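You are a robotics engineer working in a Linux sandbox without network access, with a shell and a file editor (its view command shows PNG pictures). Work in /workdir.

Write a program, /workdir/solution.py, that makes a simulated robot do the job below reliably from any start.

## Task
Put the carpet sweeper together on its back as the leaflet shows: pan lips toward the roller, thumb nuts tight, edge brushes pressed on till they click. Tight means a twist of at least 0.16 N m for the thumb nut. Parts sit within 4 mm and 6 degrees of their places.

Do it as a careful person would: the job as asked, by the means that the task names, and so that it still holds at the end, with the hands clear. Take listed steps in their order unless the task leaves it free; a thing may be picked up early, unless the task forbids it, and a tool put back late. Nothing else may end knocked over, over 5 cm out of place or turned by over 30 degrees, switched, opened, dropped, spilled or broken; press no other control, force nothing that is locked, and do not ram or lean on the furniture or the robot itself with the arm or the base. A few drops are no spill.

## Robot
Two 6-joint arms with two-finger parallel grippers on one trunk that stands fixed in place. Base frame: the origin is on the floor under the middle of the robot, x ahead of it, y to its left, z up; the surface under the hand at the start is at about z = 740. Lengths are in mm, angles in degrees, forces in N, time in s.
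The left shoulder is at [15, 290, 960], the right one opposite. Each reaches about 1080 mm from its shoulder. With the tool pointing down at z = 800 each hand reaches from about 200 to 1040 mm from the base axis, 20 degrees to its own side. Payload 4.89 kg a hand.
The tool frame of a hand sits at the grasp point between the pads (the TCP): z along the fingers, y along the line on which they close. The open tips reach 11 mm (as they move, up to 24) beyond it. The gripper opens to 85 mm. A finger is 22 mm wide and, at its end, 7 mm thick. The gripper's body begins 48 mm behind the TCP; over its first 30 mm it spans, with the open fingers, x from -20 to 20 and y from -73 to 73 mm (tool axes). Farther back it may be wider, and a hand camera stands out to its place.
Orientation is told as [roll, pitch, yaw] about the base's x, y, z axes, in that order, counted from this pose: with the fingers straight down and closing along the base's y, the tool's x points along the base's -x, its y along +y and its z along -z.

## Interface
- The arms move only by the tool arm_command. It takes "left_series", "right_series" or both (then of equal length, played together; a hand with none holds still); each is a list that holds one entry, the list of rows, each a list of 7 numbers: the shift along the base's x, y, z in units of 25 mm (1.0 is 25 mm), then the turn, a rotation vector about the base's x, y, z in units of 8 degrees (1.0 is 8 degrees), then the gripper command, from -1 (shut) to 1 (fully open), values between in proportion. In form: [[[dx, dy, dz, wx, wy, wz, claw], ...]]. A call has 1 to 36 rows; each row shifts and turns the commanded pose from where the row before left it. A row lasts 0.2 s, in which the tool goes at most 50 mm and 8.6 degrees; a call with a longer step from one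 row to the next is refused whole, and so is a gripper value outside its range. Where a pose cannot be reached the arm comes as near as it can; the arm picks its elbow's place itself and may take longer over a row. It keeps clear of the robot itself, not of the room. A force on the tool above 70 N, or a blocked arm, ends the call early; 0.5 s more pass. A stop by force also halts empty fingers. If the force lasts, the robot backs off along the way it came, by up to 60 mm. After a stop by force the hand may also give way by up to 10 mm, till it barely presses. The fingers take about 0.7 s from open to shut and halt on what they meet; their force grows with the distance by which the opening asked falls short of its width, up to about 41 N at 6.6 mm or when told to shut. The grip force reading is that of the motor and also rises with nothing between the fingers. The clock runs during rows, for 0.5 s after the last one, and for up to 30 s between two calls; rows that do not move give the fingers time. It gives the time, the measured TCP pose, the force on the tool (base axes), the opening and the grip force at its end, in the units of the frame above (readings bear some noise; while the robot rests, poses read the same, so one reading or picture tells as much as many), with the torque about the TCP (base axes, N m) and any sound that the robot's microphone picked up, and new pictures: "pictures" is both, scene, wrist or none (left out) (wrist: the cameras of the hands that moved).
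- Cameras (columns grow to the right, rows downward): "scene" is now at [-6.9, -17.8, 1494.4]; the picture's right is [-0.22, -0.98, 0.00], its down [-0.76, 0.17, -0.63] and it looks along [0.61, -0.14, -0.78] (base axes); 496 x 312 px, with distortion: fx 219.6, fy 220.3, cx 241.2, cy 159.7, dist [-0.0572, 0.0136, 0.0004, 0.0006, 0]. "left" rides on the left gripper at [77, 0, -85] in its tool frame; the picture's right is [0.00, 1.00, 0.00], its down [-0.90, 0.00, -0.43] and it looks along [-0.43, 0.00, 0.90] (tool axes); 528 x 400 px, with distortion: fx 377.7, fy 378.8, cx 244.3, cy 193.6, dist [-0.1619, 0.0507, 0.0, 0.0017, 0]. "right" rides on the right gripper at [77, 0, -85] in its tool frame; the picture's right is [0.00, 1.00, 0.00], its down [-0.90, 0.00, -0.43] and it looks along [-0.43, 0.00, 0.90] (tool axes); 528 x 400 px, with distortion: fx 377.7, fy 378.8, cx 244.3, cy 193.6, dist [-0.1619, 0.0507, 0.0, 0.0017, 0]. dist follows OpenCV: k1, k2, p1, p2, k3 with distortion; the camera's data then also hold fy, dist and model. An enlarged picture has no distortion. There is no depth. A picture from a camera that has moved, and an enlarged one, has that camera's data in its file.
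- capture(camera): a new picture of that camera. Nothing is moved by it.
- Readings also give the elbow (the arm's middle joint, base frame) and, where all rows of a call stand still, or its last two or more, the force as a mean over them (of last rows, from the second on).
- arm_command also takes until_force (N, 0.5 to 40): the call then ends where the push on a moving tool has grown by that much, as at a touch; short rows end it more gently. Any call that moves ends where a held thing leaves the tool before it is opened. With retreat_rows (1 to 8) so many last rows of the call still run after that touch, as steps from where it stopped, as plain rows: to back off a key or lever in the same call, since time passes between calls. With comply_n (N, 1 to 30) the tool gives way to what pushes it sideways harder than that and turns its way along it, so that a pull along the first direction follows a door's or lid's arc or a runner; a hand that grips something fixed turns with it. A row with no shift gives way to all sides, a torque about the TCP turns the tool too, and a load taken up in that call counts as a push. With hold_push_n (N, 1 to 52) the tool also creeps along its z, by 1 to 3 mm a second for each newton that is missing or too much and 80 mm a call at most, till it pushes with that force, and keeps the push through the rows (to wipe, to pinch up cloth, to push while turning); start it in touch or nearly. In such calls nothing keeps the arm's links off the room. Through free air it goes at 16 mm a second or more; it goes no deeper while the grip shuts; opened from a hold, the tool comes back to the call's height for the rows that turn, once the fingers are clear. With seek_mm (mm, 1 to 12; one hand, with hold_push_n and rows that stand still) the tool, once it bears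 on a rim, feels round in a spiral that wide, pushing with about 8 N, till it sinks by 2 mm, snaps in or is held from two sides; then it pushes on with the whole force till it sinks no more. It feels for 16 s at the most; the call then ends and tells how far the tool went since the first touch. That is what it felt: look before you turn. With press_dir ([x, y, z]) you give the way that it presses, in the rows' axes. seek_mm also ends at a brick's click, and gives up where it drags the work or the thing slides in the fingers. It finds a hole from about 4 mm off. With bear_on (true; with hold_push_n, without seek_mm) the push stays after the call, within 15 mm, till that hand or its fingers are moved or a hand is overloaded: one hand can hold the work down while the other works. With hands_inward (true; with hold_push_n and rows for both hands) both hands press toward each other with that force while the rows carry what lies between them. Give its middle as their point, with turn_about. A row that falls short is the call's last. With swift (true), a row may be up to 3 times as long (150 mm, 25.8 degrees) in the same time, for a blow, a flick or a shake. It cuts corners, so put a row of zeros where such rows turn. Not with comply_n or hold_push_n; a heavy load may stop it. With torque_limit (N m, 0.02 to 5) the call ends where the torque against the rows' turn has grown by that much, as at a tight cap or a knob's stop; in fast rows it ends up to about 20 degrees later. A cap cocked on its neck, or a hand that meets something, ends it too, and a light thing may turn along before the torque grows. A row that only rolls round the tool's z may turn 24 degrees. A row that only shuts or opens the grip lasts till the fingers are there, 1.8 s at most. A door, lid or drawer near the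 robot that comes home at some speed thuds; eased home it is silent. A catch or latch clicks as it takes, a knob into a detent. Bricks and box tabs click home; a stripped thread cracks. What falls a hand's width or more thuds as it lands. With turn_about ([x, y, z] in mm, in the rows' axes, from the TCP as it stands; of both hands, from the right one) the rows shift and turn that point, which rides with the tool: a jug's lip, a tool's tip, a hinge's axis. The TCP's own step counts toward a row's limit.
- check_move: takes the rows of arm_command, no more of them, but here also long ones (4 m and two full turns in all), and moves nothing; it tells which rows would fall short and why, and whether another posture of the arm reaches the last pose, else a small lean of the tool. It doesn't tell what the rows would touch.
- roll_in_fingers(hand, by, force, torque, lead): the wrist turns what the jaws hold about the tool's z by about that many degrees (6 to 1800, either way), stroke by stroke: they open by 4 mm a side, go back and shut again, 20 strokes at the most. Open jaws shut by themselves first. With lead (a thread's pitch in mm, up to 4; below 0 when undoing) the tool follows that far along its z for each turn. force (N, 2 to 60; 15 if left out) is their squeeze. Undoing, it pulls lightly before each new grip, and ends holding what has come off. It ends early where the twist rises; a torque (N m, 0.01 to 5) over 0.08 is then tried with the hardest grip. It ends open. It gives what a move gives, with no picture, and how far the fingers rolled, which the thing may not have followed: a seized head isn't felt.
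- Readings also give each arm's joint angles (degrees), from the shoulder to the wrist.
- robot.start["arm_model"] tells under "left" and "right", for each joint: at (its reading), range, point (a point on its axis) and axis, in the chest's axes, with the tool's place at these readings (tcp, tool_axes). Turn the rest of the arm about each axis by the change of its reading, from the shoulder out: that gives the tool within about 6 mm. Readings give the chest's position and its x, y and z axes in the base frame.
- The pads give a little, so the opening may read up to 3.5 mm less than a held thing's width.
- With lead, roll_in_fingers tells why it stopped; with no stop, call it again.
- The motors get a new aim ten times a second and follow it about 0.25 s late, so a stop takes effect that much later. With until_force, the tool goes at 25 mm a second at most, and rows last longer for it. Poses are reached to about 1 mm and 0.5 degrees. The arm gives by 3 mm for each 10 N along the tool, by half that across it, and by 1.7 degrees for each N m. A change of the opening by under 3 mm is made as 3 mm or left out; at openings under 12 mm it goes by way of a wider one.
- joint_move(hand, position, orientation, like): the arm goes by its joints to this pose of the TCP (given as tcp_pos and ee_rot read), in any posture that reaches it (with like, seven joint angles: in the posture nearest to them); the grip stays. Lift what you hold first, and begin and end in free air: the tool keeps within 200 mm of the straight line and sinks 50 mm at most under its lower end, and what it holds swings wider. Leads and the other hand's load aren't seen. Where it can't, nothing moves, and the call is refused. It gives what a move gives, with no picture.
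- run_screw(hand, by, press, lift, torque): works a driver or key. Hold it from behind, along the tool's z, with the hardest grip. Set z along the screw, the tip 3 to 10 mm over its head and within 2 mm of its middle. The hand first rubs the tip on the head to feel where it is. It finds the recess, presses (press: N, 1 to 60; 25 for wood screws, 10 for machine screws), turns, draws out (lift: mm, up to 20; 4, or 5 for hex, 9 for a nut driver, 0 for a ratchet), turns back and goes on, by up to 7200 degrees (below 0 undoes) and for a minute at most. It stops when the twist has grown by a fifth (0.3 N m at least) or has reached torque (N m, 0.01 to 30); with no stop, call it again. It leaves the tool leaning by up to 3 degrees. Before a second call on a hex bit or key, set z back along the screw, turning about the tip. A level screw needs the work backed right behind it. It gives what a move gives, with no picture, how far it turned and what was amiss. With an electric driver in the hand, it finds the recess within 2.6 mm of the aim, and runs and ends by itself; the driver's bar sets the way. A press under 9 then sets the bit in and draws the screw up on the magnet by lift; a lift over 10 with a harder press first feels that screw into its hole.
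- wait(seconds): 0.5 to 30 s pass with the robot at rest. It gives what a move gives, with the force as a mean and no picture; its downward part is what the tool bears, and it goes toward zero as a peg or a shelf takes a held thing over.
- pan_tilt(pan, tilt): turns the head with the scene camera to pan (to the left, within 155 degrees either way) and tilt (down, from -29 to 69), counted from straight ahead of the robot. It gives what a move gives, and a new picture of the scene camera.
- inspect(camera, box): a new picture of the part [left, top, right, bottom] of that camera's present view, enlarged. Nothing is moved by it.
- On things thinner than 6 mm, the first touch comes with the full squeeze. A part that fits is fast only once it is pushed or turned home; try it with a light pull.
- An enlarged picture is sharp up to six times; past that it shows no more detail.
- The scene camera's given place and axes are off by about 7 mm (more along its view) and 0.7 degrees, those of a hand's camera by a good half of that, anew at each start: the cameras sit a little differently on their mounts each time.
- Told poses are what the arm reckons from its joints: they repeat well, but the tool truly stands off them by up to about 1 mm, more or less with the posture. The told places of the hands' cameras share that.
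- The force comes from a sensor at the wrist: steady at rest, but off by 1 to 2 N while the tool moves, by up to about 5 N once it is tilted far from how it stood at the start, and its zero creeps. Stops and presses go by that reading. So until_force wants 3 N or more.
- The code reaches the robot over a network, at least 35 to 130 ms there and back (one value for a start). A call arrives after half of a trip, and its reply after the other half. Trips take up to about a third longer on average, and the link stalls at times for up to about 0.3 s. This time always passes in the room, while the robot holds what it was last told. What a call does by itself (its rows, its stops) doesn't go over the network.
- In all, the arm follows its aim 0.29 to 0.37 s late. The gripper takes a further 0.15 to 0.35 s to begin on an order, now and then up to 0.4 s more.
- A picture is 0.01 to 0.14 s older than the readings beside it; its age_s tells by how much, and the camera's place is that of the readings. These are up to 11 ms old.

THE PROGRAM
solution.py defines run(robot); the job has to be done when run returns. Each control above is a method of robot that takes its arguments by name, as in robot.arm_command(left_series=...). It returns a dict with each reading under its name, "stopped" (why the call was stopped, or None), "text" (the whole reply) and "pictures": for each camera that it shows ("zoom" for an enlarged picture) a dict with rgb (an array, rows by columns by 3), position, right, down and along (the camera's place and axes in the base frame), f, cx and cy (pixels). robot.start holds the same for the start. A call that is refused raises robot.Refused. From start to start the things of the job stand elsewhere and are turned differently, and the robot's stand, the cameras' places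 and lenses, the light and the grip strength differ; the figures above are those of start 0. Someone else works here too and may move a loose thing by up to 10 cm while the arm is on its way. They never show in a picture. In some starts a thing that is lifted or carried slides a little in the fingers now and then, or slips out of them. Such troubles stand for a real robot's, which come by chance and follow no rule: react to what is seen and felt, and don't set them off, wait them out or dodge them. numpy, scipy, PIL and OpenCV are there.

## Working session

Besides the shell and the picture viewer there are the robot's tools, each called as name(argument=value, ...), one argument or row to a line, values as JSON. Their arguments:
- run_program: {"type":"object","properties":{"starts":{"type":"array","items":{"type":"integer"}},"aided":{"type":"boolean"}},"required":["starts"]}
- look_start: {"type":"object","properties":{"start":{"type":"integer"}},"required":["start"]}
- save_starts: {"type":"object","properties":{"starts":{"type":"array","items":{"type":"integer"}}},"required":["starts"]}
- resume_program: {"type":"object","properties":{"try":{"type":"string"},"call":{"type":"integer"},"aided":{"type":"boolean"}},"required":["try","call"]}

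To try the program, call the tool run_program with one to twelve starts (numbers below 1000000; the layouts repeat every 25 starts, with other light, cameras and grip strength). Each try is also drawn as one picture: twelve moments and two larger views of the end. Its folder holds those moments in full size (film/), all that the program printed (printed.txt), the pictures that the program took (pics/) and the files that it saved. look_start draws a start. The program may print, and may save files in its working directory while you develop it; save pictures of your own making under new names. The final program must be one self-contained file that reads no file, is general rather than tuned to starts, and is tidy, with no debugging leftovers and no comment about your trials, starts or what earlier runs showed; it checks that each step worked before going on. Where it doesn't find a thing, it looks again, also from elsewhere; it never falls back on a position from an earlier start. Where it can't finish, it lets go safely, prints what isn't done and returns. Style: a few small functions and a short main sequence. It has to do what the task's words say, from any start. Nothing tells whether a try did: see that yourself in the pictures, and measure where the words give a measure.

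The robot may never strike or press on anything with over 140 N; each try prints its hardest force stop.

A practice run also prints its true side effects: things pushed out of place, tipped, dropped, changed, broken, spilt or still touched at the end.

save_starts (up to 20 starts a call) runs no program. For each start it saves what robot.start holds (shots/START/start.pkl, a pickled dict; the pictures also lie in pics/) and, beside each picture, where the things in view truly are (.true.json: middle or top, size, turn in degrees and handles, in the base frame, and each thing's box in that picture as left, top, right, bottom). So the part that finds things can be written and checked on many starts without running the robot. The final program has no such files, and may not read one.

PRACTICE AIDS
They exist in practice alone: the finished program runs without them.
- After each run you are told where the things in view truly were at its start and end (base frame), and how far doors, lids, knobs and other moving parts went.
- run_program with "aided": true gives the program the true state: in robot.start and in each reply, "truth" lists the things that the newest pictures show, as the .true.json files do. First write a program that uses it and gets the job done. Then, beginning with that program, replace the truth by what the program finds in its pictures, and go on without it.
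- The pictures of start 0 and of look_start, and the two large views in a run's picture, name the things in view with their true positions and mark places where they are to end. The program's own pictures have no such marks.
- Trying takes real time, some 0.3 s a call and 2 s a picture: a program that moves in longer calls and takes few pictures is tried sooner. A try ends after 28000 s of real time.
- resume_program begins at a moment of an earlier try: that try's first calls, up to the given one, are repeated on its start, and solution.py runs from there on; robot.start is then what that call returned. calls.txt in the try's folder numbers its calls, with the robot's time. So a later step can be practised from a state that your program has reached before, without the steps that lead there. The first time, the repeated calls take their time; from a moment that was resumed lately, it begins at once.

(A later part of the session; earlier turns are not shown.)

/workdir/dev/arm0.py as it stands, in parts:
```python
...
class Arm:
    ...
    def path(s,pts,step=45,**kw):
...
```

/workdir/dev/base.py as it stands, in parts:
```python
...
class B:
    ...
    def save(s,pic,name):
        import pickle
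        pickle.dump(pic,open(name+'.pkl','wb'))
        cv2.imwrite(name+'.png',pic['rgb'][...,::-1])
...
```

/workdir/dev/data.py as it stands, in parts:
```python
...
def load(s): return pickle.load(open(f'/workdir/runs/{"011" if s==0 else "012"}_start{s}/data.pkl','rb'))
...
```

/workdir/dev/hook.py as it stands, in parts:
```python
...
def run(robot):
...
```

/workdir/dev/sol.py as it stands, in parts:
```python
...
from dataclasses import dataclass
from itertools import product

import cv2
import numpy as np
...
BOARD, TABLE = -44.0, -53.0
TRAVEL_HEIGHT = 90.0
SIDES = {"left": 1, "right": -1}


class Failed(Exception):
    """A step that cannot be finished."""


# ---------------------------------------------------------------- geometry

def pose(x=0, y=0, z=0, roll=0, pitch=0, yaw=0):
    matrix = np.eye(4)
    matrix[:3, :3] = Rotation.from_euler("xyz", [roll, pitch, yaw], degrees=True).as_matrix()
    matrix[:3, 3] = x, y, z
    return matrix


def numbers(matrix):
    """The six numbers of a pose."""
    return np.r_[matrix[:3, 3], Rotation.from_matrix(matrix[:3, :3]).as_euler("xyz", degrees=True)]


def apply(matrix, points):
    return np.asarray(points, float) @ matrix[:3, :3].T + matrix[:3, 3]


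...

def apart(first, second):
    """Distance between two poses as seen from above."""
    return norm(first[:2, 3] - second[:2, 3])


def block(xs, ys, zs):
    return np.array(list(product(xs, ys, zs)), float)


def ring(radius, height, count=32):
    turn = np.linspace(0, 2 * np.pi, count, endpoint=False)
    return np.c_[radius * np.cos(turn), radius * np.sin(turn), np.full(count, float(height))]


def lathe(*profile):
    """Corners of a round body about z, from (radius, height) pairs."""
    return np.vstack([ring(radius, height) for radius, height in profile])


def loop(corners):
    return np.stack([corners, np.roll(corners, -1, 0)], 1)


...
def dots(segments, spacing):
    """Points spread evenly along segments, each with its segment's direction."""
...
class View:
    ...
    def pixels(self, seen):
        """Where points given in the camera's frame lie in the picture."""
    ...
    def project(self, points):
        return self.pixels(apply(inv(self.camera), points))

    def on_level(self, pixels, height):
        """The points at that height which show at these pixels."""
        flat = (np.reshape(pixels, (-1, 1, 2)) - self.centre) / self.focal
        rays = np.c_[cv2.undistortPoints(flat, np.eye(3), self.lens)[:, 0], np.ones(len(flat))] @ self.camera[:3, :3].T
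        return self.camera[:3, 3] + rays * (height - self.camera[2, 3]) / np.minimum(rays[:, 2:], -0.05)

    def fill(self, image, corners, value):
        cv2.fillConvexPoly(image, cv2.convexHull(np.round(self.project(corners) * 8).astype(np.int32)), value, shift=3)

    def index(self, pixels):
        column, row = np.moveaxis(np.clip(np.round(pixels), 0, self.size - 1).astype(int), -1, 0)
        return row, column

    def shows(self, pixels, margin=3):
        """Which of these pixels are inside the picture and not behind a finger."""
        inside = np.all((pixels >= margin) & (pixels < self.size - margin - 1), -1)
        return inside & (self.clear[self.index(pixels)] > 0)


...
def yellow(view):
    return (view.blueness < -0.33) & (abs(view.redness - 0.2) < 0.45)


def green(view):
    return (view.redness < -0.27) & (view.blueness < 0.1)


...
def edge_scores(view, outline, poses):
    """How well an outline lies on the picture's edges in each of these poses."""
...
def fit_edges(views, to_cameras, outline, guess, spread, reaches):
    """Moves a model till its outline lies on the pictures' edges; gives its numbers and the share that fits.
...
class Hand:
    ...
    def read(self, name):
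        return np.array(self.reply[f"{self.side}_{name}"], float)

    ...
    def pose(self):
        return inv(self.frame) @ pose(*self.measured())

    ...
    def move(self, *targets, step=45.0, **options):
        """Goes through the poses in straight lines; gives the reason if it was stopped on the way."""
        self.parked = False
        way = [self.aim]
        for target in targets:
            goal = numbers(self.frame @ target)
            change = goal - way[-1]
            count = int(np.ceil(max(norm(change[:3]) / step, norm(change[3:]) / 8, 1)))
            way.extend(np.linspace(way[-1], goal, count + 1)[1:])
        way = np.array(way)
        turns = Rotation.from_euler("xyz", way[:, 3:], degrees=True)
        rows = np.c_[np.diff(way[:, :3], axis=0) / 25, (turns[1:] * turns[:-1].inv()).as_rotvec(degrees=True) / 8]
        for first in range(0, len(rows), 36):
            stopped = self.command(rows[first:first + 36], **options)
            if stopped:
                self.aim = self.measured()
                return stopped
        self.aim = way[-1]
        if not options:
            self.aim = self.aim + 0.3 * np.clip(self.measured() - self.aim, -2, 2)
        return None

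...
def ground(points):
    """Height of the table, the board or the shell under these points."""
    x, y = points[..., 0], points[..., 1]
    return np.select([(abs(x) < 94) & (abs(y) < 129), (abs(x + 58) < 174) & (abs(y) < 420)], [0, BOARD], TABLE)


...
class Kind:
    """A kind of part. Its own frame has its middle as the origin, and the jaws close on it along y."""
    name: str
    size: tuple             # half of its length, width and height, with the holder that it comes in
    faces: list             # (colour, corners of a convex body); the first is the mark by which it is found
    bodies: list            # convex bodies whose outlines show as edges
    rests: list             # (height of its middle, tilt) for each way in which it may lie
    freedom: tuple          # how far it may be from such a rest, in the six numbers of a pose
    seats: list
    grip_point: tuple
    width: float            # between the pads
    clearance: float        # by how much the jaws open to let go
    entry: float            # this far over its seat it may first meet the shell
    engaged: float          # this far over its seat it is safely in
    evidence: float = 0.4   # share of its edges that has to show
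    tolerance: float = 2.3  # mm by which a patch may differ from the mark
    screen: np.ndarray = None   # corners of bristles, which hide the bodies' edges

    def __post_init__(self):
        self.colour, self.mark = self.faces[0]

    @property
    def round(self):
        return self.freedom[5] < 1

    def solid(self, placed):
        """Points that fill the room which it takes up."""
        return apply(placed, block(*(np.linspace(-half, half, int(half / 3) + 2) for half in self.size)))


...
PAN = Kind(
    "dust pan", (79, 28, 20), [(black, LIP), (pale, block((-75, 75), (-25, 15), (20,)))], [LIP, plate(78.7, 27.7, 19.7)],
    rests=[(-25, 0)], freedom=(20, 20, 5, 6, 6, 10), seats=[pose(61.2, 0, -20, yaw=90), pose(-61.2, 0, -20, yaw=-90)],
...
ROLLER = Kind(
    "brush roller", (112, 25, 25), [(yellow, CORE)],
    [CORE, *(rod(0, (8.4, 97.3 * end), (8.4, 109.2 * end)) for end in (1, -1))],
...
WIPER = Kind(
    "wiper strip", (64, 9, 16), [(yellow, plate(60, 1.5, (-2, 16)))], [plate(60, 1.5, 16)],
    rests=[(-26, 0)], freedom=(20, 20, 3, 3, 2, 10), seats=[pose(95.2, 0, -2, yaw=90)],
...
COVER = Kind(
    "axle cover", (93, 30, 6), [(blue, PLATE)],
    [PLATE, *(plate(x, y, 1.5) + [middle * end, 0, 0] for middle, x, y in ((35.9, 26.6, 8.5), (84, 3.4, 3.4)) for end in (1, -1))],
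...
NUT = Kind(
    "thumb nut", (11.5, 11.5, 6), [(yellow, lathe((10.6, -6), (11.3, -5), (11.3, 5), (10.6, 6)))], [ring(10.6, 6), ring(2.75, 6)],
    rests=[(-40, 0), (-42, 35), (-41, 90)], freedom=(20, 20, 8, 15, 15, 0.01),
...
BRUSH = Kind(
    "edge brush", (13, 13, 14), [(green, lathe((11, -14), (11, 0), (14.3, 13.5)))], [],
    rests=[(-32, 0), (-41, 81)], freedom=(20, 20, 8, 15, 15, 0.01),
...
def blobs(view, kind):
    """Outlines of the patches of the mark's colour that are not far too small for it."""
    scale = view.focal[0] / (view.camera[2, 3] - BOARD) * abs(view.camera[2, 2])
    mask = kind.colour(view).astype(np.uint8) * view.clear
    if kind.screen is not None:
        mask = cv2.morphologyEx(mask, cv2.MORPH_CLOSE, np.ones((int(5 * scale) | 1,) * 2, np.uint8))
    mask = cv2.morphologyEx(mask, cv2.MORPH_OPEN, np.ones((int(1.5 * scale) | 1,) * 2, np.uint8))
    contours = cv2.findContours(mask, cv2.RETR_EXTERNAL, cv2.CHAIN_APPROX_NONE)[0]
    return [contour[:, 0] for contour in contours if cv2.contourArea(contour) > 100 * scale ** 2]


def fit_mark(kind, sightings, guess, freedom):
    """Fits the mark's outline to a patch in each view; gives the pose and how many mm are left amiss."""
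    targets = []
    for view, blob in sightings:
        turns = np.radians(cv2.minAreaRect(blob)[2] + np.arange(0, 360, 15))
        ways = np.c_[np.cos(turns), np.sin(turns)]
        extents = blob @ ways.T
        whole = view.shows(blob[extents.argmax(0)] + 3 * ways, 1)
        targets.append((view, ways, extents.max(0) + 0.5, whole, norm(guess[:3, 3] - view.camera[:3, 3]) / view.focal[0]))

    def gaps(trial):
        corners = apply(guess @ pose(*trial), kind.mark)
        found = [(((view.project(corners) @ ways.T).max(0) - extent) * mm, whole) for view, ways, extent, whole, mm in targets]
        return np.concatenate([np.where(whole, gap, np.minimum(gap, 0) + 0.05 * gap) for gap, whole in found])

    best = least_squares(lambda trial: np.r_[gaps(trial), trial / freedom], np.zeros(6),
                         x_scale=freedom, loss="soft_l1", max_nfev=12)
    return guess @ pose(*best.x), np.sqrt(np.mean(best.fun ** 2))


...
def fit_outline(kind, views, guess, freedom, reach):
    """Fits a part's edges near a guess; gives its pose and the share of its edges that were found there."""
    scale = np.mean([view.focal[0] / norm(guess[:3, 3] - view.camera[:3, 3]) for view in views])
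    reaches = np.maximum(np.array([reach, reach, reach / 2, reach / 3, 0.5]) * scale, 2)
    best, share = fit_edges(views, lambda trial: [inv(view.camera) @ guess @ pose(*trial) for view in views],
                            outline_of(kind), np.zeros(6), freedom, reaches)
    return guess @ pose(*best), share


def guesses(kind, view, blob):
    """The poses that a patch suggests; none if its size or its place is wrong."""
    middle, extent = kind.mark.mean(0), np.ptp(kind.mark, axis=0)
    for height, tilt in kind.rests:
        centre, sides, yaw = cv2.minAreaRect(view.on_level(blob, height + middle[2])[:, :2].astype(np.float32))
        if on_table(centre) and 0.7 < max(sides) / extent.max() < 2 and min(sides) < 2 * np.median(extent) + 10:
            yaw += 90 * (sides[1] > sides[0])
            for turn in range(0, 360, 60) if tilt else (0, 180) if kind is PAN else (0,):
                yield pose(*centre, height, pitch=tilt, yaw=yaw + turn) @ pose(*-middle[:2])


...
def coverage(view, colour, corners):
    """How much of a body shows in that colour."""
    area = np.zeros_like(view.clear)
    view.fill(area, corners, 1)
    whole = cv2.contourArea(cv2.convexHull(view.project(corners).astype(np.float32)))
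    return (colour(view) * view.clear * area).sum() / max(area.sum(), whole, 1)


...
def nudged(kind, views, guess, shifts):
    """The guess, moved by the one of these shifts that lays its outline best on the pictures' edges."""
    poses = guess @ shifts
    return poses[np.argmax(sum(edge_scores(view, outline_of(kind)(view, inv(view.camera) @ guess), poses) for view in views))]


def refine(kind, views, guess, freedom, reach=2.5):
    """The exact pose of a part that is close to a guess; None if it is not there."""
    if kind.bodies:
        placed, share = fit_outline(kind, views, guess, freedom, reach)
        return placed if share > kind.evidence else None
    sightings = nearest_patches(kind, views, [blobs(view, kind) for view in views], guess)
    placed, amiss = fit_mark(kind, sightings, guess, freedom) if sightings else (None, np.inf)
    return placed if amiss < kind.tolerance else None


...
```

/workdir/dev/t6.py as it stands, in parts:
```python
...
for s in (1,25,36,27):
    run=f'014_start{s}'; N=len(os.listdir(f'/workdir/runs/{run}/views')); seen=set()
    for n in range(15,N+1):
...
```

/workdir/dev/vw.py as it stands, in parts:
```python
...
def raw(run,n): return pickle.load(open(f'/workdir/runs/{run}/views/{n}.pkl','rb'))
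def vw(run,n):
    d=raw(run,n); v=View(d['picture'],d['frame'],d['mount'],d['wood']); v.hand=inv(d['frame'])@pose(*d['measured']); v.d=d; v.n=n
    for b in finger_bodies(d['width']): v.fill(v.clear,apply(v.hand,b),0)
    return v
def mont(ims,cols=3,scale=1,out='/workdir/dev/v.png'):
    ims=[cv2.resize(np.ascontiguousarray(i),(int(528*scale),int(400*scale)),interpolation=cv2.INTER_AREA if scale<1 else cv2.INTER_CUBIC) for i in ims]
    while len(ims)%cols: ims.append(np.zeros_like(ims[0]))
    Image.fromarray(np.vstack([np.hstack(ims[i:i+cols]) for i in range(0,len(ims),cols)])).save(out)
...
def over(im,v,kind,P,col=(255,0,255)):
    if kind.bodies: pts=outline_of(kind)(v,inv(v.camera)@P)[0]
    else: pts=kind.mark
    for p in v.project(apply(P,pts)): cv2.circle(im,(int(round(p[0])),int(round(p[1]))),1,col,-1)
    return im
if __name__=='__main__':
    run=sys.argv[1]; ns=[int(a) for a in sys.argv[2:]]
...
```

```bash
cd /workdir/dev; cat > t7.py <<'E'
from vw import *
def crop(run,n,p,r=22):
    v=vw(run,n); c=v.project(np.array(p,float)); s=v.focal[0]/norm(np.array(p)-v.camera[:3,3])*r
    M=np.array([[100/s,0,100-c[0]*100/s],[0,100/s,100-c[1]*100/s]])
    im=cv2.warpAffine(v.rgb,M,(200,200),flags=cv2.INTER_CUBIC); m=cv2.warpAffine((yellow(v)*v.clear).astype(np.uint8),M,(200,200),flags=cv2.INTER_NEAREST)
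    cv2.drawContours(im,cv2.findContours(m,cv2.RETR_LIST,cv2.CHAIN_APPROX_NONE)[0],-1,(0,255,255),1)
    cv2.putText(im,f'{run[9:]}/{n}',(3,14),0,.5,(255,0,255),2)
    px=v.index(v.project(np.array(p,float)+[0,7,6])); cv2.putText(im,f'{v.redness[px]:.2f} {v.blueness[px]:.2f} {v.lightness[px]:.2f}',(3,195),0,.5,(255,0,255),2)
    return im
if __name__=='__main__':
    L=[('25',15,(-204,139,-38)),('25',16,(-204,139,-38)),('25',17,(-204,139,-38)),('25',108,(-204,139,-38)),('25',109,(-204,139,-38)),('36',16,(-215,120,-38)),('36',17,(-215,120,-38)),('36',16,(-240,292,-47)),
    ('27',21,(-170,116,-38)),('27',22,(-170,116,-38)),('27',118,(-196,124,-38)),('27',119,(-196,124,-38)),('27',120,(-239,8,-47)),('27',121,(-239,8,-47)),('36',124,(-234,193,-42)),('36',125,(-234,193,-42)),
    ('27',126,(-196,149,-38)),('27',127,(-196,149,-38)),('25',108,(-190,158,-33)),('25',109,(-190,158,-33)),('1',16,(-236,274,-42)),('1',15,(-33,211,-38)),('4',15,(-37,208,-38)),('4',16,(-240,284,-47))]
    ims=[crop('014_start'+s,n,p) for s,n,p in L]
    Image.fromarray(np.vstack([np.hstack(ims[i:i+8]) for i in range(0,len(ims),8)])).save('v.png')
E
python3 t7.py
```

```text
(no output)
```

View /workdir/dev/v.png

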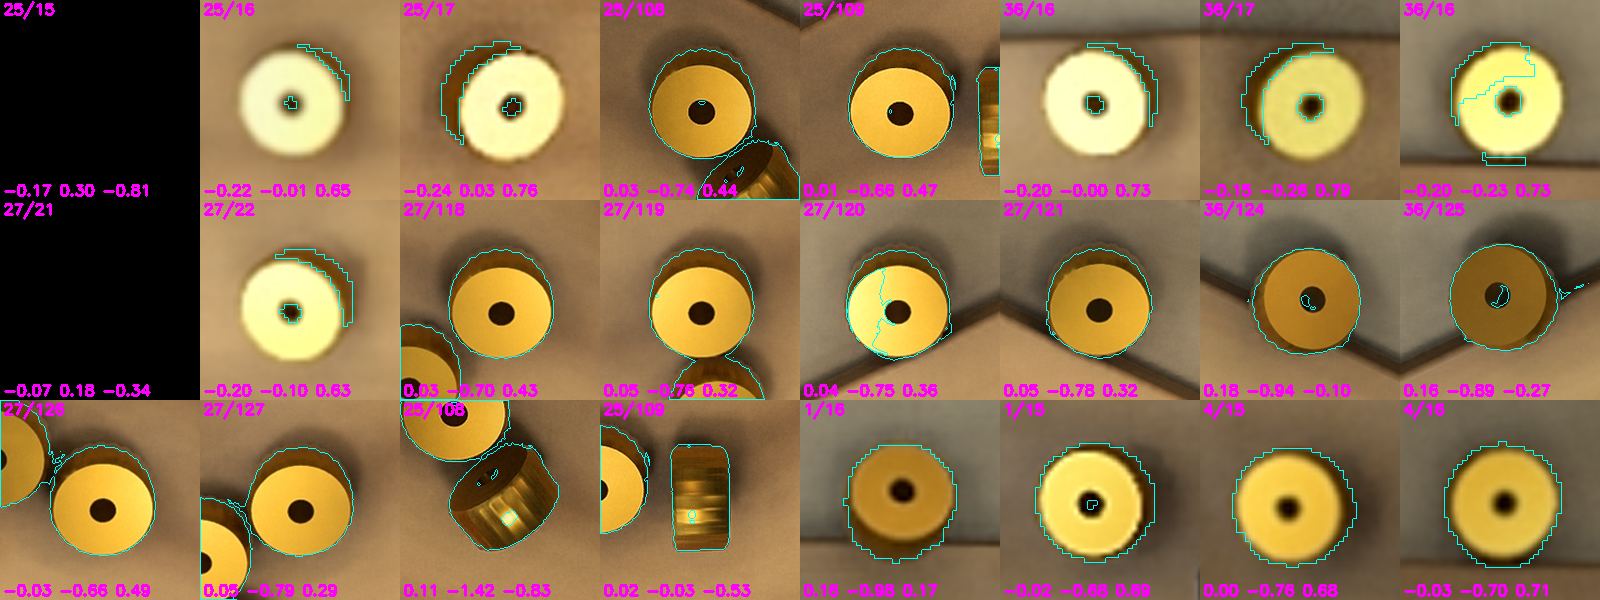

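```bash
cd /workdir; cp -r dev/src dev/src_v1
python3 - <<'E'
def sub(f,a,b):
    s=open(f).read(); assert s.count(a)==1,(f,a,s.count(a)); open(f,'w').write(s.replace(a,b))
sub('dev/src/20_view.py','''def green(view):''','''def brass(view):
    """Yellow, or so bright with glare that its colour is lost."""
    return yellow(view) | (view.smooth[..., 1] > 215) & (view.lightness > 0.35) & (view.blueness < 0.2)


def green(view):''')
sub('dev/src/10_base.py','''class Failed(Exception):
    """A step that cannot be finished."""
''','''class Failed(Exception):
    """A step that cannot be finished."""


class Mishap(Exception):
    """Something went wrong with a step, and it has to be tried again."""
''')
sub('dev/src/40_shell.py','(abs(x + 58) < 174)','(abs(x + 58) < 173)')
E
cat > dev/src/50_parts.py <<'E'
# ---------------------------------------------------------------- the parts

@dataclass(eq=False)
class Kind:
    """A kind of part. Its own frame has its middle as the origin, and the jaws close on it along y."""
    name: str
    size: tuple             # half of its length, width and height, with the holder that it comes in
    faces: list             # (colour, corners of a convex body); the first is the mark by which it is found
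    bodies: list            # convex bodies whose outlines show as edges
    rests: list             # (height of its middle over the ground, tilt) for each way in which it may lie
    freedom: tuple          # how far it may be from such a rest, in the six numbers of a pose
    grip_point: tuple
    width: float            # between the pads
    clearance: float        # by how much the jaws open to let go
    seats: list = ()
    entry: float = 0        # this far over its seat it may first meet the shell
    engaged: float = 0      # this far over its seat it is safely in
    evidence: float = 0.4   # share of its edges that has to show
    tolerance: float = 2.3  # mm by which a patch may differ from the mark
    screen: np.ndarray = None   # corners of bristles, which hide the bodies' edges
    stance: float = 0       # its tilt when it stands as it should

    def __post_init__(self):
        self.colour, self.mark = self.faces[0]
        self.round = self.freedom[5] < 1

    def box(self, margin):
        return block(*((-half - margin, half + margin) for half in self.size))

    def solid(self, placed):
        """Points that fill the room which it takes up."""
        return apply(placed, block(*(np.linspace(-half, half, int(half / 3) + 2) for half in self.size)))


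def along(axis, body):
    """A round body, turned from the z axis onto the x (0) or y (1) axis."""
    return np.roll(body, axis + 1, 1)


def plate(x, y, z):
    return block((-x, x), (-y, y), np.atleast_1d(z))


LIP = block((-75.5, 75.5), (17.3, 28), (20.2,))
PAN = Kind(
    "dust pan", (79, 28, 20), [(black, LIP), (pale, block((-75, 75), (-25, 15), (20,)))], [LIP, plate(78.7, 27.7, 19.7)],
    rests=[(20, 0)], freedom=(20, 20, 5, 6, 6, 10), grip_point=(0, 0, 8), width=56, clearance=8,
    seats=[pose(61.2, 0, -20, yaw=90), pose(-61.2, 0, -20, yaw=-90)], entry=40, engaged=12)
CORE = along(0, lathe((9, -78), (9, 78)))
ROLLER = Kind(
    "brush roller", (112, 25, 25), [(yellow, CORE)],
    [CORE, *(along(0, lathe((8.4, 97.3 * end), (8.4, 109.2 * end))) for end in (1, -1))],
    rests=[(29, 0)], freedom=(20, 20, 5, 0.01, 3, 10), grip_point=(0, 0, 0), width=50, clearance=4,
    seats=[pose(0, 0, -10, yaw=90)], entry=22, engaged=12, evidence=0.25, screen=along(0, lathe((25, -62), (25, 62))))
WIPER = Kind(
    "wiper strip", (64, 9, 16), [(yellow, plate(60, 1.5, (-2, 16)))], [plate(60, 1.5, 16)],
    rests=[(18, 0)], freedom=(20, 20, 3, 3, 2, 10), grip_point=(0, 0, 8), width=3, clearance=11,
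    seats=[pose(95.2, 0, -2, yaw=90)], entry=18, engaged=9)
STRIP = plate(60, 16, (-1.5, 1.5))
FLAT_WIPER = Kind(
    "wiper strip lying flat", (60, 16, 1.5), [(yellow, STRIP)], [STRIP],
    rests=[(2, 0)], freedom=(20, 20, 3, 4, 2, 10), grip_point=(-40, 0, 0), width=32, clearance=12)
TYRE, TREAD = lathe((24.6, -6), (25.8, -4.8), (25.8, 4.8), (24.6, 6)), along(1, lathe((25, -5.3), (25, 5.3)))
HUBS = [lathe((6.7, 6 * end), (6.7, 15.4 * end), (4, 18.1 * end)) for end in (1, -1)]
WHEEL = Kind(
    "wheel", (26, 26, 28), [(black, TREAD[TREAD[:, 2] > 4])], [along(1, body) for body in (TYRE, *HUBS)],
    rests=[(30, 0)], freedom=(20, 20, 4, 4, 0.01, 10), grip_point=(0, 0, 14), width=12, clearance=9,
    seats=[pose(x, y, -10) for y in (-103, 103) for x in (36, -36)], entry=19, engaged=7, tolerance=1.4)
FALLEN_WHEEL = Kind(
    "fallen wheel", (26, 26, 22), [(black, TYRE)], [TYRE, HUBS[0]],
    rests=[(19.5, 36)], freedom=(20, 20, 5, 15, 15, 0.01), grip_point=(0, 0, 0), width=51.5, clearance=14, stance=90)
PLATE = plate(93, 22.35, (-1.5, 1.5))
COVER = Kind(
    "axle cover", (93, 30, 6), [(blue, PLATE)],
    [PLATE, *(plate(x, y, 1.5) + [middle * end, 0, 0] for middle, x, y in ((35.9, 26.6, 8.5), (84, 3.4, 3.4)) for end in (1, -1))],
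    rests=[(9, 0)], freedom=(20, 20, 6, 4, 4, 10), grip_point=(-42, 0, -1), width=44.7, clearance=7,
    seats=[pose(0, y, 1.5) for y in (-103, 103)], entry=13, engaged=7)
KNURL = lathe((10.6, -6), (11.3, -5), (11.3, 5), (10.6, 6))
NUT = Kind(
    "thumb nut", (11.5, 11.5, 6), [(brass, KNURL)], [KNURL, ring(10.6, 6), ring(2.75, 6)],
    rests=[(6, 0), (11, 33), (11.5, 90)], freedom=(20, 20, 3, 15, 15, 0.01), grip_point=(0, 0, 0.5), width=22.5, clearance=9,
    seats=[pose(x, y, 9) for y in (-103, 103) for x in (84, -84)], entry=10, engaged=7.5, tolerance=0.95)
BRUSH = Kind(
    "edge brush", (14.5, 14.5, 14), [(green, lathe((11, -14), (11, 0), (14.3, 13.5)))], [],
    rests=[(14, 0), (12.3, 81)], freedom=(20, 20, 3, 15, 15, 0.01), grip_point=(0, 0, -7), width=25, clearance=14,
    seats=[pose(x, y, 1.5, yaw=90) for x in (44, -44) for y in (-148, 148)], entry=12, engaged=9, screen=lathe((10, 0), (16, 14)))
LEAFLET = (PAN, ROLLER, WIPER, WHEEL, COVER, NUT, BRUSH)
FALLEN = {WIPER: FLAT_WIPER, WHEEL: FALLEN_WHEEL}


# ---------------------------------------------------------------- finding parts in pictures

def contours(mask):
    return [contour[:, 0] for contour in cv2.findContours(mask, cv2.RETR_EXTERNAL, cv2.CHAIN_APPROX_NONE)[0]]


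def halves(blob, shape, radius):
    """The two discs' worth of a patch in which two round parts may have run together."""
    area = cv2.fillPoly(np.zeros(shape, np.uint8), [blob], 1)
    depth = cv2.distanceTransform(area, cv2.DIST_L2, 5)
    for _ in range(2):
        disc = cv2.circle(np.zeros_like(area), cv2.minMaxLoc(depth)[3], round(radius), 1, -1)
        depth[disc > 0] = 0
        yield from contours(area & disc)


def blobs(view, kind):
    """Outlines of the patches of the mark's colour that are not far too small for it."""
    scale = view.focal[0] / (view.camera[2, 3] - BOARD) * abs(view.camera[2, 2])
    mask = kind.colour(view).astype(np.uint8) * view.clear
    if kind.screen is not None:
        mask = cv2.morphologyEx(mask, cv2.MORPH_CLOSE, np.ones((int(5 * scale) | 1,) * 2, np.uint8))
    found = contours(cv2.morphologyEx(mask, cv2.MORPH_OPEN, np.ones((int(1.5 * scale) | 1,) * 2, np.uint8)))
    if kind.round:
        radius = norm(kind.mark, axis=1).max() * scale * 1.05
        found += [half for blob in found if 1.4 < cv2.minEnclosingCircle(blob)[1] / radius < 2.3
                  for half in halves(blob, mask.shape, radius)]
    return [blob for blob in found if cv2.contourArea(blob) > 100 * scale ** 2]


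def fit_mark(kind, sightings, guess, freedom):
    """Fits the mark's outline to a patch in each view; gives the pose and how many mm are left amiss.

    A seventh number lets the patches be a little wider or narrower all round, as their colour fades out.
    """
    targets, spread = [], np.r_[freedom, 0.5]
    for view, blob in sightings:
        turns = np.radians(cv2.minAreaRect(blob)[2] + np.arange(0, 360, 15))
        ways = np.c_[np.cos(turns), np.sin(turns)]
        extents = blob @ ways.T
        whole = view.shows(blob[extents.argmax(0)] + 3 * ways, 1)
        targets.append((view, ways, extents.max(0) + 0.5, whole, norm(guess[:3, 3] - view.camera[:3, 3]) / view.focal[0]))

    def gaps(trial):
        corners = apply(guess @ pose(*trial[:6]), kind.mark)
        found = [(((view.project(corners) @ ways.T).max(0) - extent) * mm + trial[6], whole)
                 for view, ways, extent, whole, mm in targets]
        return np.concatenate([np.where(whole, gap, np.minimum(gap, 0) + 0.05 * gap) for gap, whole in found])

    best = least_squares(lambda trial: np.r_[gaps(trial), trial / spread], np.zeros(7), x_scale=spread, loss="soft_l1", max_nfev=12)
    return guess @ pose(*best.x[:6]), np.sqrt(np.mean(best.fun ** 2))


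def outline_of(kind):
    def outline(view, placed):
        def contour(corners):
            seen = view.pixels(apply(placed, corners)).astype(np.float32)
            return cv2.convexHull(seen, returnPoints=False)[:, 0], seen

        spacing = 4 * norm(placed[:3, 3]) / view.focal[0]
        points, directions = dots(np.vstack([loop(body[contour(body)[0]]) for body in kind.bodies]), spacing)
        if kind.screen is None:
            return points, directions
        order, seen = contour(kind.screen)
        free = np.array([cv2.pointPolygonTest(seen[order], pixel, False) < 0 for pixel in view.pixels(apply(placed, points))])
        return points[free], directions[free]
    return outline


def fit_outline(kind, views, guess, freedom):
    """Fits a part's edges near a guess; gives its pose and the share of its edges that were found there."""
    scale = np.mean([view.focal[0] / norm(guess[:3, 3] - view.camera[:3, 3]) for view in views])
    best, share = fit_edges(views, lambda trial: [inv(view.camera) @ guess @ pose(*trial) for view in views],
                            outline_of(kind), np.zeros(6), freedom, np.maximum(np.array([2.5, 2.5, 1.3, 0.8, 0.5]) * scale, 2))
    return guess @ pose(*best), share


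def guesses(kind, view, blob):
    """The poses that a patch suggests; none if its size or its place is wrong."""
    middle, extent = kind.mark.mean(0), np.ptp(kind.mark, axis=0)
    for (height, tilt), level in product(kind.rests, (0, BOARD, TABLE)):
        centre, sides, yaw = cv2.minAreaRect(view.on_level(blob, level + height + middle[2])[:, :2].astype(np.float32))
        if (on_table(centre) and level in ground(ring(6, 0, 4)[:, :2] + centre)
                and 0.7 < max(sides) / extent.max() < 2 and min(sides) < 2 * np.median(extent) + 10):
            yaw += 90 * (sides[1] > sides[0])
            for turn in range(0, 360, 60) if tilt else (0, 180) if kind is PAN else (0,):
                yield pose(*centre, level + height, pitch=tilt, yaw=yaw + turn) @ pose(*-middle[:2])


def on_table(place):
    return -270 < place[0] < (175 if -190 < place[1] < 225 else 330) and abs(place[1]) < 520


def coverage(view, colour, corners):
    """How much of a body shows in that colour."""
    area = np.zeros_like(view.clear)
    view.fill(area, corners, 1)
    whole = cv2.contourArea(cv2.convexHull(view.project(corners).astype(np.float32)))
    return (colour(view) * view.clear * area).sum() / max(area.sum(), whole, 1)


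def plausible(kind, views, placed):
    """Whether such a part could lie there, and its colours show there."""
    return (TABLE - 3 < placed[2, 3] < 50 and on_table(placed[:2, 3])
            and any(all(coverage(view, colour, apply(placed, corners)) > 0.45 for colour, corners in kind.faces) for view in views))


def nearest_patches(kind, views, patches, placed):
    sightings = []
    for view, some in zip(views, patches):
        pixel = view.project(apply(placed, kind.mark.mean(0)))
        sightings += [(view, blob) for blob in sorted(some, key=lambda blob: norm(blob.mean(0) - pixel))[:1]]
    return sightings


def find_parts(kind, views, near=None):
    """(mm amiss, pose) for the parts of this kind that the views show, the best match first."""
    patches = [blobs(view, kind) for view in views]
    found = []
    for blob in patches[0]:
        fits = [fit_mark(kind, [(views[0], blob)] + nearest_patches(kind, views[1:], patches[1:], start), start, kind.freedom)
                for start in guesses(kind, views[0], blob) if near is None or apart(start, near) < 45]
        fits = [(amiss, placed) for placed, amiss in fits if amiss < kind.tolerance and plausible(kind, views[:1], placed)]
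        found += sorted(fits, key=first)[:1]
    return sorted(found, key=first)


def nudged(kind, views, guess, shifts):
    """The guess, moved by the one of these shifts that lays its outline best on the pictures' edges."""
    poses = guess @ shifts
    return poses[np.argmax(sum(edge_scores(view, outline_of(kind)(view, inv(view.camera) @ guess), poses) for view in views))]


def refine(kind, views, guess, freedom):
    """The exact pose of a part that is close to a guess; None if it is not there."""
    if kind.bodies:
        placed, share = fit_outline(kind, views, guess, freedom)
        return placed if share > kind.evidence else None
    sightings = nearest_patches(kind, views, [blobs(view, kind) for view in views], guess)
    placed, amiss = fit_mark(kind, sightings, guess, freedom) if sightings else (None, np.inf)
    return placed if amiss < kind.tolerance else None


NUDGES = np.array([pose(x, y, z, yaw=yaw) for x, y, z, yaw in block(np.arange(-9, 10, 1.5), np.arange(-4.5, 5, 1.5), (-3, 0, 3), (-1.5, 0, 1.5))])


def recognise(kind, views, rough):
    """The exact pose of the part that these close views show about there; None if there is none."""
    found = [placed for _, placed in find_parts(kind, views, near=rough)]
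    if not found and kind.bodies:
        found = [placed for view in views for _, placed in find_parts(kind, [view], near=rough)]
        found = [nudged(kind, views, placed, NUDGES) for placed in found or [rough]]
    for placed in sorted(found, key=lambda placed: apart(placed, rough)):
        if kind.round and kind is not BRUSH and tilt(placed) > 90:
            placed = placed @ pose(roll=180)
        exact = refine(kind, views, placed, kind.freedom)
        if exact is not None and plausible(kind, views, exact):
            return exact
    return None


E
python3 - <<'E'
def sub(f,a,b):
    s=open(f).read(); assert s.count(a)==1,(f,a,s.count(a)); open(f,'w').write(s.replace(a,b))
import os; os.chdir('/workdir')
sub('dev/src/10_base.py','from itertools import product\n','from itertools import product\nfrom operator import itemgetter\n')
sub('dev/src/10_base.py','SIDES = {"left": 1, "right": -1}\n','SIDES = {"left": 1, "right": -1}\nfirst = itemgetter(0)\n')
s=open('dev/src/30_hand.py').read().replace('for first in range(0, len(rows), 36)','for row in range(0, len(rows), 36)').replace('rows[first:first + 36]','rows[row:row + 36]'); open('dev/src/30_hand.py','w').write(s)
sub('dev/src/10_base.py','def apart(first, second):\n    """Distance between two poses as seen from above."""\n    return norm(first[:2, 3] - second[:2, 3])','def apart(one, other):\n    """Distance between two poses as seen from above."""\n    return norm(one[:2, 3] - other[:2, 3])')
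E
cat dev/src/[1-5]*.py > dev/sol.py
cat > dev/ev.py <<'E'
"""offline test of recognise on all close-up pairs of some runs"""
from vw import *
import os,sol,time,collections
TN={'dust pan':PAN,'brush roller':ROLLER,'wiper strip':WIPER,'sweeper wheel':WHEEL,'axle cover':COVER,'thumb nut':NUT,'edge brush':BRUSH}
def tpose(t,d):
    F=inv(d['frame']); return pose(*apply(F,t['centre']),yaw=t['yaw']-numbers(d['frame'])[5])
def pairs(run):
    f=f'/workdir/runs/{run}/pairs.pkl'
    if os.path.exists(f): return pickle.load(open(f,'rb'))
    N=len(os.listdir(f'/workdir/runs/{run}/views')); out=[]; prev=None
    for n in range(18,N+1):
        d=raw(run,n); H=inv(d['frame'])@pose(*d['measured'])
        if prev is not None and d['width']>80 and prev[0]['width']>80 and abs(abs(numbers(H)[5]-numbers(prev[1])[5])-56)<2 and abs(H[2,3]-prev[1][2,3])<2 and apart(H,prev[1])<80:
            V=[vw(run,n-1),vw(run,n)]; ts=[]
            for t in d['truth'] or []:
                P=tpose(t,d); k=TN[t['name']]
                off=max(norm(v.project(P[:3,3])-v.size/2)*norm(P[:3,3]-v.camera[:3,3])/v.focal[0] for v in V)
                if off<28 and abs(H[2,3]-P[2,3]-max(85,1.12*k.size[0]))<28: ts.append((off,t['name'],P,t['tilt']))
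            if ts: out.append((n-1,n,*min(ts,key=lambda x:x[0])[1:]))
            prev=None
        else: prev=(d,H)
    pickle.dump(out,open(f,'wb')); return out
if __name__=='__main__':
    names=sys.argv[1].split(','); runs=sys.argv[2:] or [f'014_start{s}' for s in (1,4,7,13,25,27,36,42)]
    E=collections.defaultdict(list); rng=np.random.default_rng(0); t0=time.time()
    for run in runs:
        seen=set()
        for a,b,name,P,tl in pairs(run):
            k=TN[name]; key=(name,*np.round(P[:3,3]/8).astype(int),raw(run,a)['side'])
            if name.split()[-1] not in names or key in seen or (abs(P[0,3])<100 and abs(P[1,3])<130 and not k.round): continue
            seen.add(key); V=[vw(run,a),vw(run,b)]
            R=recognise(k,V,pose(*rng.normal(0,2,3))@P)
            if R is None: print(run,a,name,P[:3,3],tl,'NONE'); continue
            e=np.r_[R[:3,3]-P[:3,3],tilt(R)-(tl if k not in(WHEEL,ROLLER) else 0)]; E[name].append(e)
            if norm(e[:2])>2 or abs(e[2])>2.5 or abs(e[3])>6: print(run,a,name,P[:3,3],tl,'err',e)
    for n,e in E.items(): print(n,len(e),'mean',np.mean(e,0),'sd',np.std(e,0))
    print(time.time()-t0)
E
cd dev; python3 ev.py nut,brush
```

```text
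Traceback (most recent call last):
  File "/workdir/dev/ev.py", line 2, in <module>
    from vw import *
  File "/workdir/dev/vw.py", line 3, in <module>
    from sol import *
  File "/workdir/dev/sol.py", line 722, in <module>
    NUDGES = np.array([pose(x, y, z, yaw=yaw) for x, y, z, yaw in block(np.arange(-9, 10, 1.5), np.arange(-4.5, 5, 1.5), (-3, 0, 3), (-1.5, 0, 1.5))])
                                                                  ~~~~~^^^^^^^^^^^^^^^^^^^^^^^^^^^^^^^^^^^^^^^^^^^^^^^^^^^^^^^^^^^^^^^^^^^^^^^^^^^^^
TypeError: block() takes 3 positional arguments but 4 were given
```

```bash
cd /workdir; sed -i 's/for x, y, z, yaw in block(np.arange(-9/for x, y, z, yaw in product(np.arange(-9/' dev/src/50_parts.py; cat dev/src/[1-5]*.py > dev/sol.py; wc -l dev/src/*; cd dev; python3 ev.py nut,brush
```

```text
  113 dev/src/10_base.py
  157 dev/src/20_view.py
  126 dev/src/30_hand.py
   92 dev/src/40_shell.py
  251 dev/src/50_parts.py
   77 dev/src/60_bench.py
   86 dev/src/70_plan.py
  140 dev/src/80_handle.py
 1042 total
014_start1 91 thumb nut [-235.8  274.   -42.8] 31 NONE
014_start1 100 thumb nut [-235.2  135.3  -42.8] 33 NONE
014_start1 109 thumb nut [-236.2   48.5  -42.1] 33 NONE
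014_start4 99 thumb nut [  83.9 -102.3   14. ] 0 NONE
014_start7 100 thumb nut [  84.3 -103.6   14.8] 0 NONE
014_start13 84 thumb nut [  85.9 -103.6   15.2] 0 NONE
014_start13 90 thumb nut [ -82.2 -104.4   15.2] 0 NONE
014_start25 105 thumb nut [-234.7  199.3  -42.8] 36 NONE
014_start27 115 thumb nut [-237.2  107.4  -41.6] 27 NONE
014_start27 123 thumb nut [-235.5  353.8  -41.6] 34 NONE
014_start36 122 thumb nut [  84.4 -103.    15.2] 0 NONE
014_start36 124 thumb nut [-233.6  193.5  -41.6] 34 NONE
thumb nut 58 mean [-0.   0.2 -0.1  0.9] sd [0.5 0.5 0.8 0.5]
edge brush 25 mean [-0.2  0.1 -0.3  1. ] sd [0.5 0.5 0.9 0.7]
43.89804673194885
```

```bash
cd /workdir/dev; cat > t8.py <<'E'
from ev import *
ims=[]
for s,a in ((1,91),(25,105),(36,124),(4,99)):
    run=f'014_start{s}'; a,b,name,P,tl=[p for p in pairs(run) if p[0]==a][0]; V=[vw(run,a),vw(run,b)]; k=NUT
    pt=[blobs(v,k) for v in V]; print(s,a,P[:3,3],tl,[len(p) for p in pt])
    best=None
    for blob in pt[0]:
        fits=sorted([(*fit_mark(k,[(V[0],blob)]+nearest_patches(k,V[1:],pt[1:],st),st,k.freedom)[::-1],) for st in guesses(k,V[0],blob) if apart(st,P)<45],key=first)
        for am,R in fits[:2]:
            R2,sh=fit_outline(k,V,R,k.freedom); print('  ',round(am,2),R[:3,3],round(tilt(R)),plausible(k,V[:1],R),'->',R2[:3,3],round(tilt(R2)),round(sh,2))
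        if fits and (best is None or fits[0][0]<best[0]): best=fits[0]
    for v,p in zip(V,pt):
        im=tag(v); cv2.drawContours(im,[x[:,None] for x in p],-1,(0,255,0),1)
        if best: over(im,v,k,best[1])
        ims.append(im)
mont(ims,4,.75)
E
python3 t8.py
```

```text
1 91 [-235.8  274.   -42.8] 31 [1, 1]
   0.29 [-236.4  273.8  -40.2] 23 True -> [-235.7  273.2  -42.9] 36 0.36
   0.29 [-236.5  273.9  -40.1] 23 True -> [-235.5  273.6  -43.7] 35 0.31
25 105 [-234.7  199.3  -42.8] 36 [1, 2]
   0.3 [-235.1  200.   -39.2] 22 True -> [-234.1  199.8  -42.2] 28 0.26
   0.31 [-235.2  200.   -39. ] 16 True -> [-234.4  199.7  -41.5] 23 0.23
36 124 [-233.6  193.5  -41.6] 34 [1, 2]
   0.27 [-234.9  194.2  -40.1] 22 True -> [-234.4  194.3  -42.1] 32 0.32
   0.3 [-235.   194.2  -39.9] 12 True -> [-233.8  193.9  -43.2] 29 0.3
4 99 [  83.9 -102.3   14. ] 0 [2, 5]
   0.33 [  85.3 -102.7   15.2] 27 True -> [  84.9 -102.6   14. ] 7 0.33
   0.36 [  85.3 -102.7   15.2] 27 True -> [  85.2 -102.6   13.7] 13 0.3
```

View /workdir/dev/v.png

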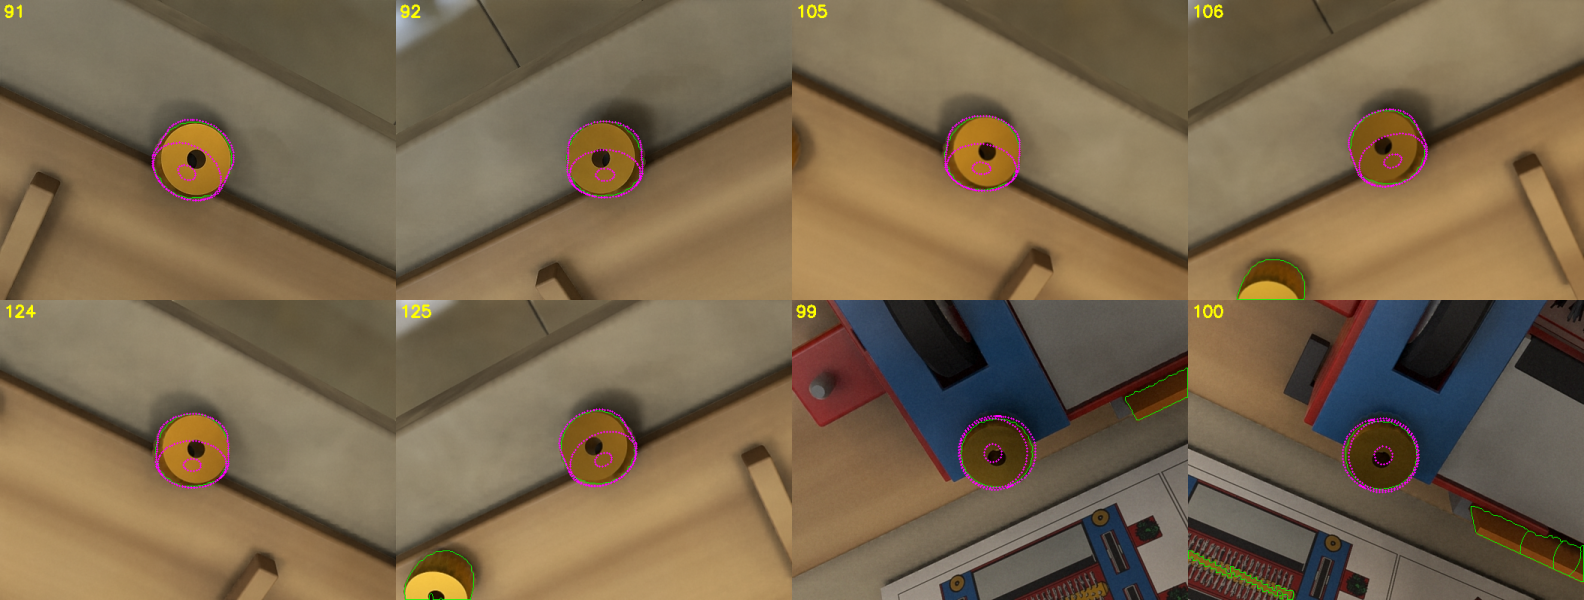

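```bash
cd /workdir; python3 - <<'E'
def sub(f,a,b):
    s=open(f).read(); assert s.count(a)==1,(f,a,s.count(a)); open(f,'w').write(s.replace(a,b))
P='dev/src/50_parts.py'
sub(P,'''    """(mm amiss, pose) for the parts of this kind that the views show, the best match first."""''','''    """(mm amiss, pose) for each way in which the views may show a part of this kind, the best match first."""''')
sub(P,'''        fits = [fit_mark(kind, [(views[0], blob)] + nearest_patches(kind, views[1:], patches[1:], start), start, kind.freedom)
                for start in guesses(kind, views[0], blob) if near is None or apart(start, near) < 45]
        fits = [(amiss, placed) for placed, amiss in fits if amiss < kind.tolerance and plausible(kind, views[:1], placed)]
        found += sorted(fits, key=first)[:1]
    return sorted(found, key=first)
''','''        found += [fit_mark(kind, [(views[0], blob)] + nearest_patches(kind, views[1:], patches[1:], start), start, kind.freedom)
                  for start in guesses(kind, views[0], blob) if near is None or apart(start, near) < 45]
    return sorted(((amiss, placed) for amiss, placed in found if amiss < kind.tolerance and plausible(kind, views[:1], placed)), key=first)
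''')
sub(P,'gives the pose and how many mm are left amiss','gives how many mm are left amiss, and the pose')
sub(P,'    return guess @ pose(*best.x[:6]), np.sqrt(np.mean(best.fun ** 2))','    return np.sqrt(np.mean(best.fun ** 2)), guess @ pose(*best.x[:6])')
sub(P,'gives its pose and the share of its edges that were found there','gives the share of them that were found there, and its pose')
sub(P,'    return guess @ pose(*best), share','    return share, guess @ pose(*best)')
s=open(P).read(); i=s.index('def refine(')
s=s[:i]+'''def refine(kind, views, guesses, freedom):
    """The exact pose of a part that is close to one of the guesses; None if it is not there."""
    if kind.bodies:
        fits = [fit_outline(kind, views, guess, freedom) for guess in guesses]
        fits = [(-share, placed) for share, placed in fits if share > kind.evidence]
    else:
        patches = [blobs(view, kind) for view in views]
        fits = [fit_mark(kind, nearest_patches(kind, views, patches, guess), guess, freedom) for guess in guesses if all(patches)]
        fits = [(amiss, placed) for amiss, placed in fits if amiss < kind.tolerance]
    return min(fits, key=first)[1] if fits else None


NUDGES = np.array([pose(x, y, z, yaw=yaw) for x, y, z, yaw in product(np.arange(-9, 10, 1.5), np.arange(-4.5, 5, 1.5), (-3, 0, 3), (-1.5, 0, 1.5))])


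def recognise(kind, views, rough):
    """The exact pose of the part that these close views show about there; None if there is none."""
    found = [placed for _, placed in find_parts(kind, views, near=rough)]
    if not found and kind.bodies:
        found = [placed for view in views for _, placed in find_parts(kind, [view], near=rough)]
        found = [nudged(kind, views, placed, NUDGES) for placed in found or [rough]]
    if kind in (NUT, FALLEN_WHEEL):
        found = [placed @ pose(roll=180 * (tilt(placed) > 90)) for placed in found]
    exact = refine(kind, views, found, kind.freedom)
    return exact if exact is not None and plausible(kind, views, exact) else None


'''
open(P,'w').write(s)
E
cat dev/src/[1-5]*.py > dev/sol.py; cd dev; python3 ev.py nut,brush; cat > t8.py <<'E'
from ev import *
for s,a in ((1,91),(25,105),(36,124),(4,99),(25,131),(36,169)):
    run=f'014_start{s}'; a,b,name,P,tl=[p for p in pairs(run) if p[0]>=a][0]; V=[vw(run,a),vw(run,b)]; k=NUT
    print(s,a,P[:3,3],tl)
    for am,R in find_parts(k,V,P):
        R=R@pose(roll=180*(tilt(R)>90)); sh,R2=fit_outline(k,V,R,k.freedom); print(f'({am:.2f} t{tilt(R):.0f}>{tilt(R2):.0f} {sh:.2f})',end=' ')
    print()
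E
python3 t8.py
```

```text
014_start4 99 thumb nut [  83.9 -102.3   14. ] 0 NONE
014_start13 80 thumb nut [-169.9  148.7  -36.8] 0 err [-41.7 -19.5  -1.9   2.1]
014_start25 128 thumb nut [-191.4  157.4  -33.8] 90 err [-12.9 -18.9  -3.6 -89.6]
014_start25 134 thumb nut [-203.2  139.   -38.1] 0 err [26.  12.3  5.3 90.6]
014_start27 118 thumb nut [-195.8  124.   -37.8] 0 err [25.6 -9.2  0.8  0.8]
014_start27 126 thumb nut [-196.3  149.1  -37.8] 0 err [ 26.2 -34.4   0.1   0.4]
014_start36 122 thumb nut [  84.4 -103.    15.2] 0 NONE
thumb nut 68 mean [ 0.4 -0.9 -0.1  0.9] sd [ 7.6  5.6  1.2 15.5]
edge brush 25 mean [-0.2  0.1 -0.3  1. ] sd [0.5 0.5 0.9 0.7]
101.37289810180664
1 91 [-235.8  274.   -42.8] 31
(0.29 t23>36 0.36) (0.29 t23>35 0.31) (0.36 t34>30 0.60) (0.37 t38>30 0.64) (0.38 t1>30 0.64) (0.39 t32>29 0.58) (0.39 t27>31 0.60) (0.45 t60>72 0.29) (0.45 t60>73 0.27) (0.48 t2>28 0.63) (0.49 t60>30 0.66) (0.49 t60>30 0.66) 
25 105 [-234.7  199.3  -42.8] 36
(0.30 t22>28 0.26) (0.31 t16>23 0.23) (0.32 t21>23 0.22) (0.38 t37>37 0.54) (0.39 t30>29 0.38) (0.40 t43>36 0.55) (0.41 t29>33 0.24) (0.46 t61>36 0.57) (0.46 t61>36 0.57) (0.47 t59>37 0.57) (0.47 t59>37 0.57) (0.47 t16>22 0.22) (0.64 t39>36 0.49) (0.64 t39>36 0.49) 
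36 124 [-233.6  193.5  -41.6] 34
(0.27 t22>32 0.32) (0.30 t12>29 0.30) (0.32 t21>22 0.31) (0.33 t37>35 0.62) (0.36 t31>33 0.60) (0.37 t40>34 0.61) (0.40 t28>32 0.38) (0.43 t61>35 0.63) (0.43 t61>35 0.63) (0.45 t3>31 0.56) (0.46 t58>35 0.64) (0.46 t58>35 0.64) (0.60 t39>34 0.61) (0.60 t39>34 0.61) 
4 99 [  83.9 -102.3   14. ] 0
(0.33 t27>7 0.33) (0.36 t27>13 0.30) (0.43 t25>31 0.25) (0.45 t26>28 0.30) (0.45 t29>13 0.28) (0.47 t29>11 0.34) (0.53 t25>11 0.31) (0.53 t66>62 0.30) (0.53 t66>62 0.27) (0.54 t65>68 0.25) (0.54 t65>68 0.25) (0.69 t33>18 0.26) (0.69 t33>18 0.26) (0.94 t61>57 0.28) (0.94 t61>57 0.28) 
25 131 [-187.   157.3  -33.1] 90
(0.18 t3>1 0.69) (0.29 t14>1 0.70) (0.30 t90>89 0.57) (0.30 t90>89 0.57) (0.30 t47>53 0.36) (0.30 t9>1 0.67) (0.32 t44>50 0.36) (0.32 t90>90 0.76) (0.32 t90>90 0.76) (0.40 t59>61 0.40) (0.40 t59>61 0.40) (0.41 t59>60 0.36) (0.41 t59>60 0.36) (0.42 t28>1 0.71) (0.42 t29>1 0.72) (0.60 t43>50 0.31) (0.60 t43>50 0.31) 
36 172 [-191.3  149.6  -37.6] 0
(0.12 t2>0 0.60) (0.31 t8>1 0.58) (0.32 t7>1 0.61) (0.35 t40>14 0.36) (0.37 t41>50 0.29) (0.39 t61>62 0.39) (0.39 t61>62 0.39) (0.39 t61>63 0.36) (0.39 t61>63 0.36) (0.44 t29>0 0.62) (0.44 t28>1 0.62) 
```

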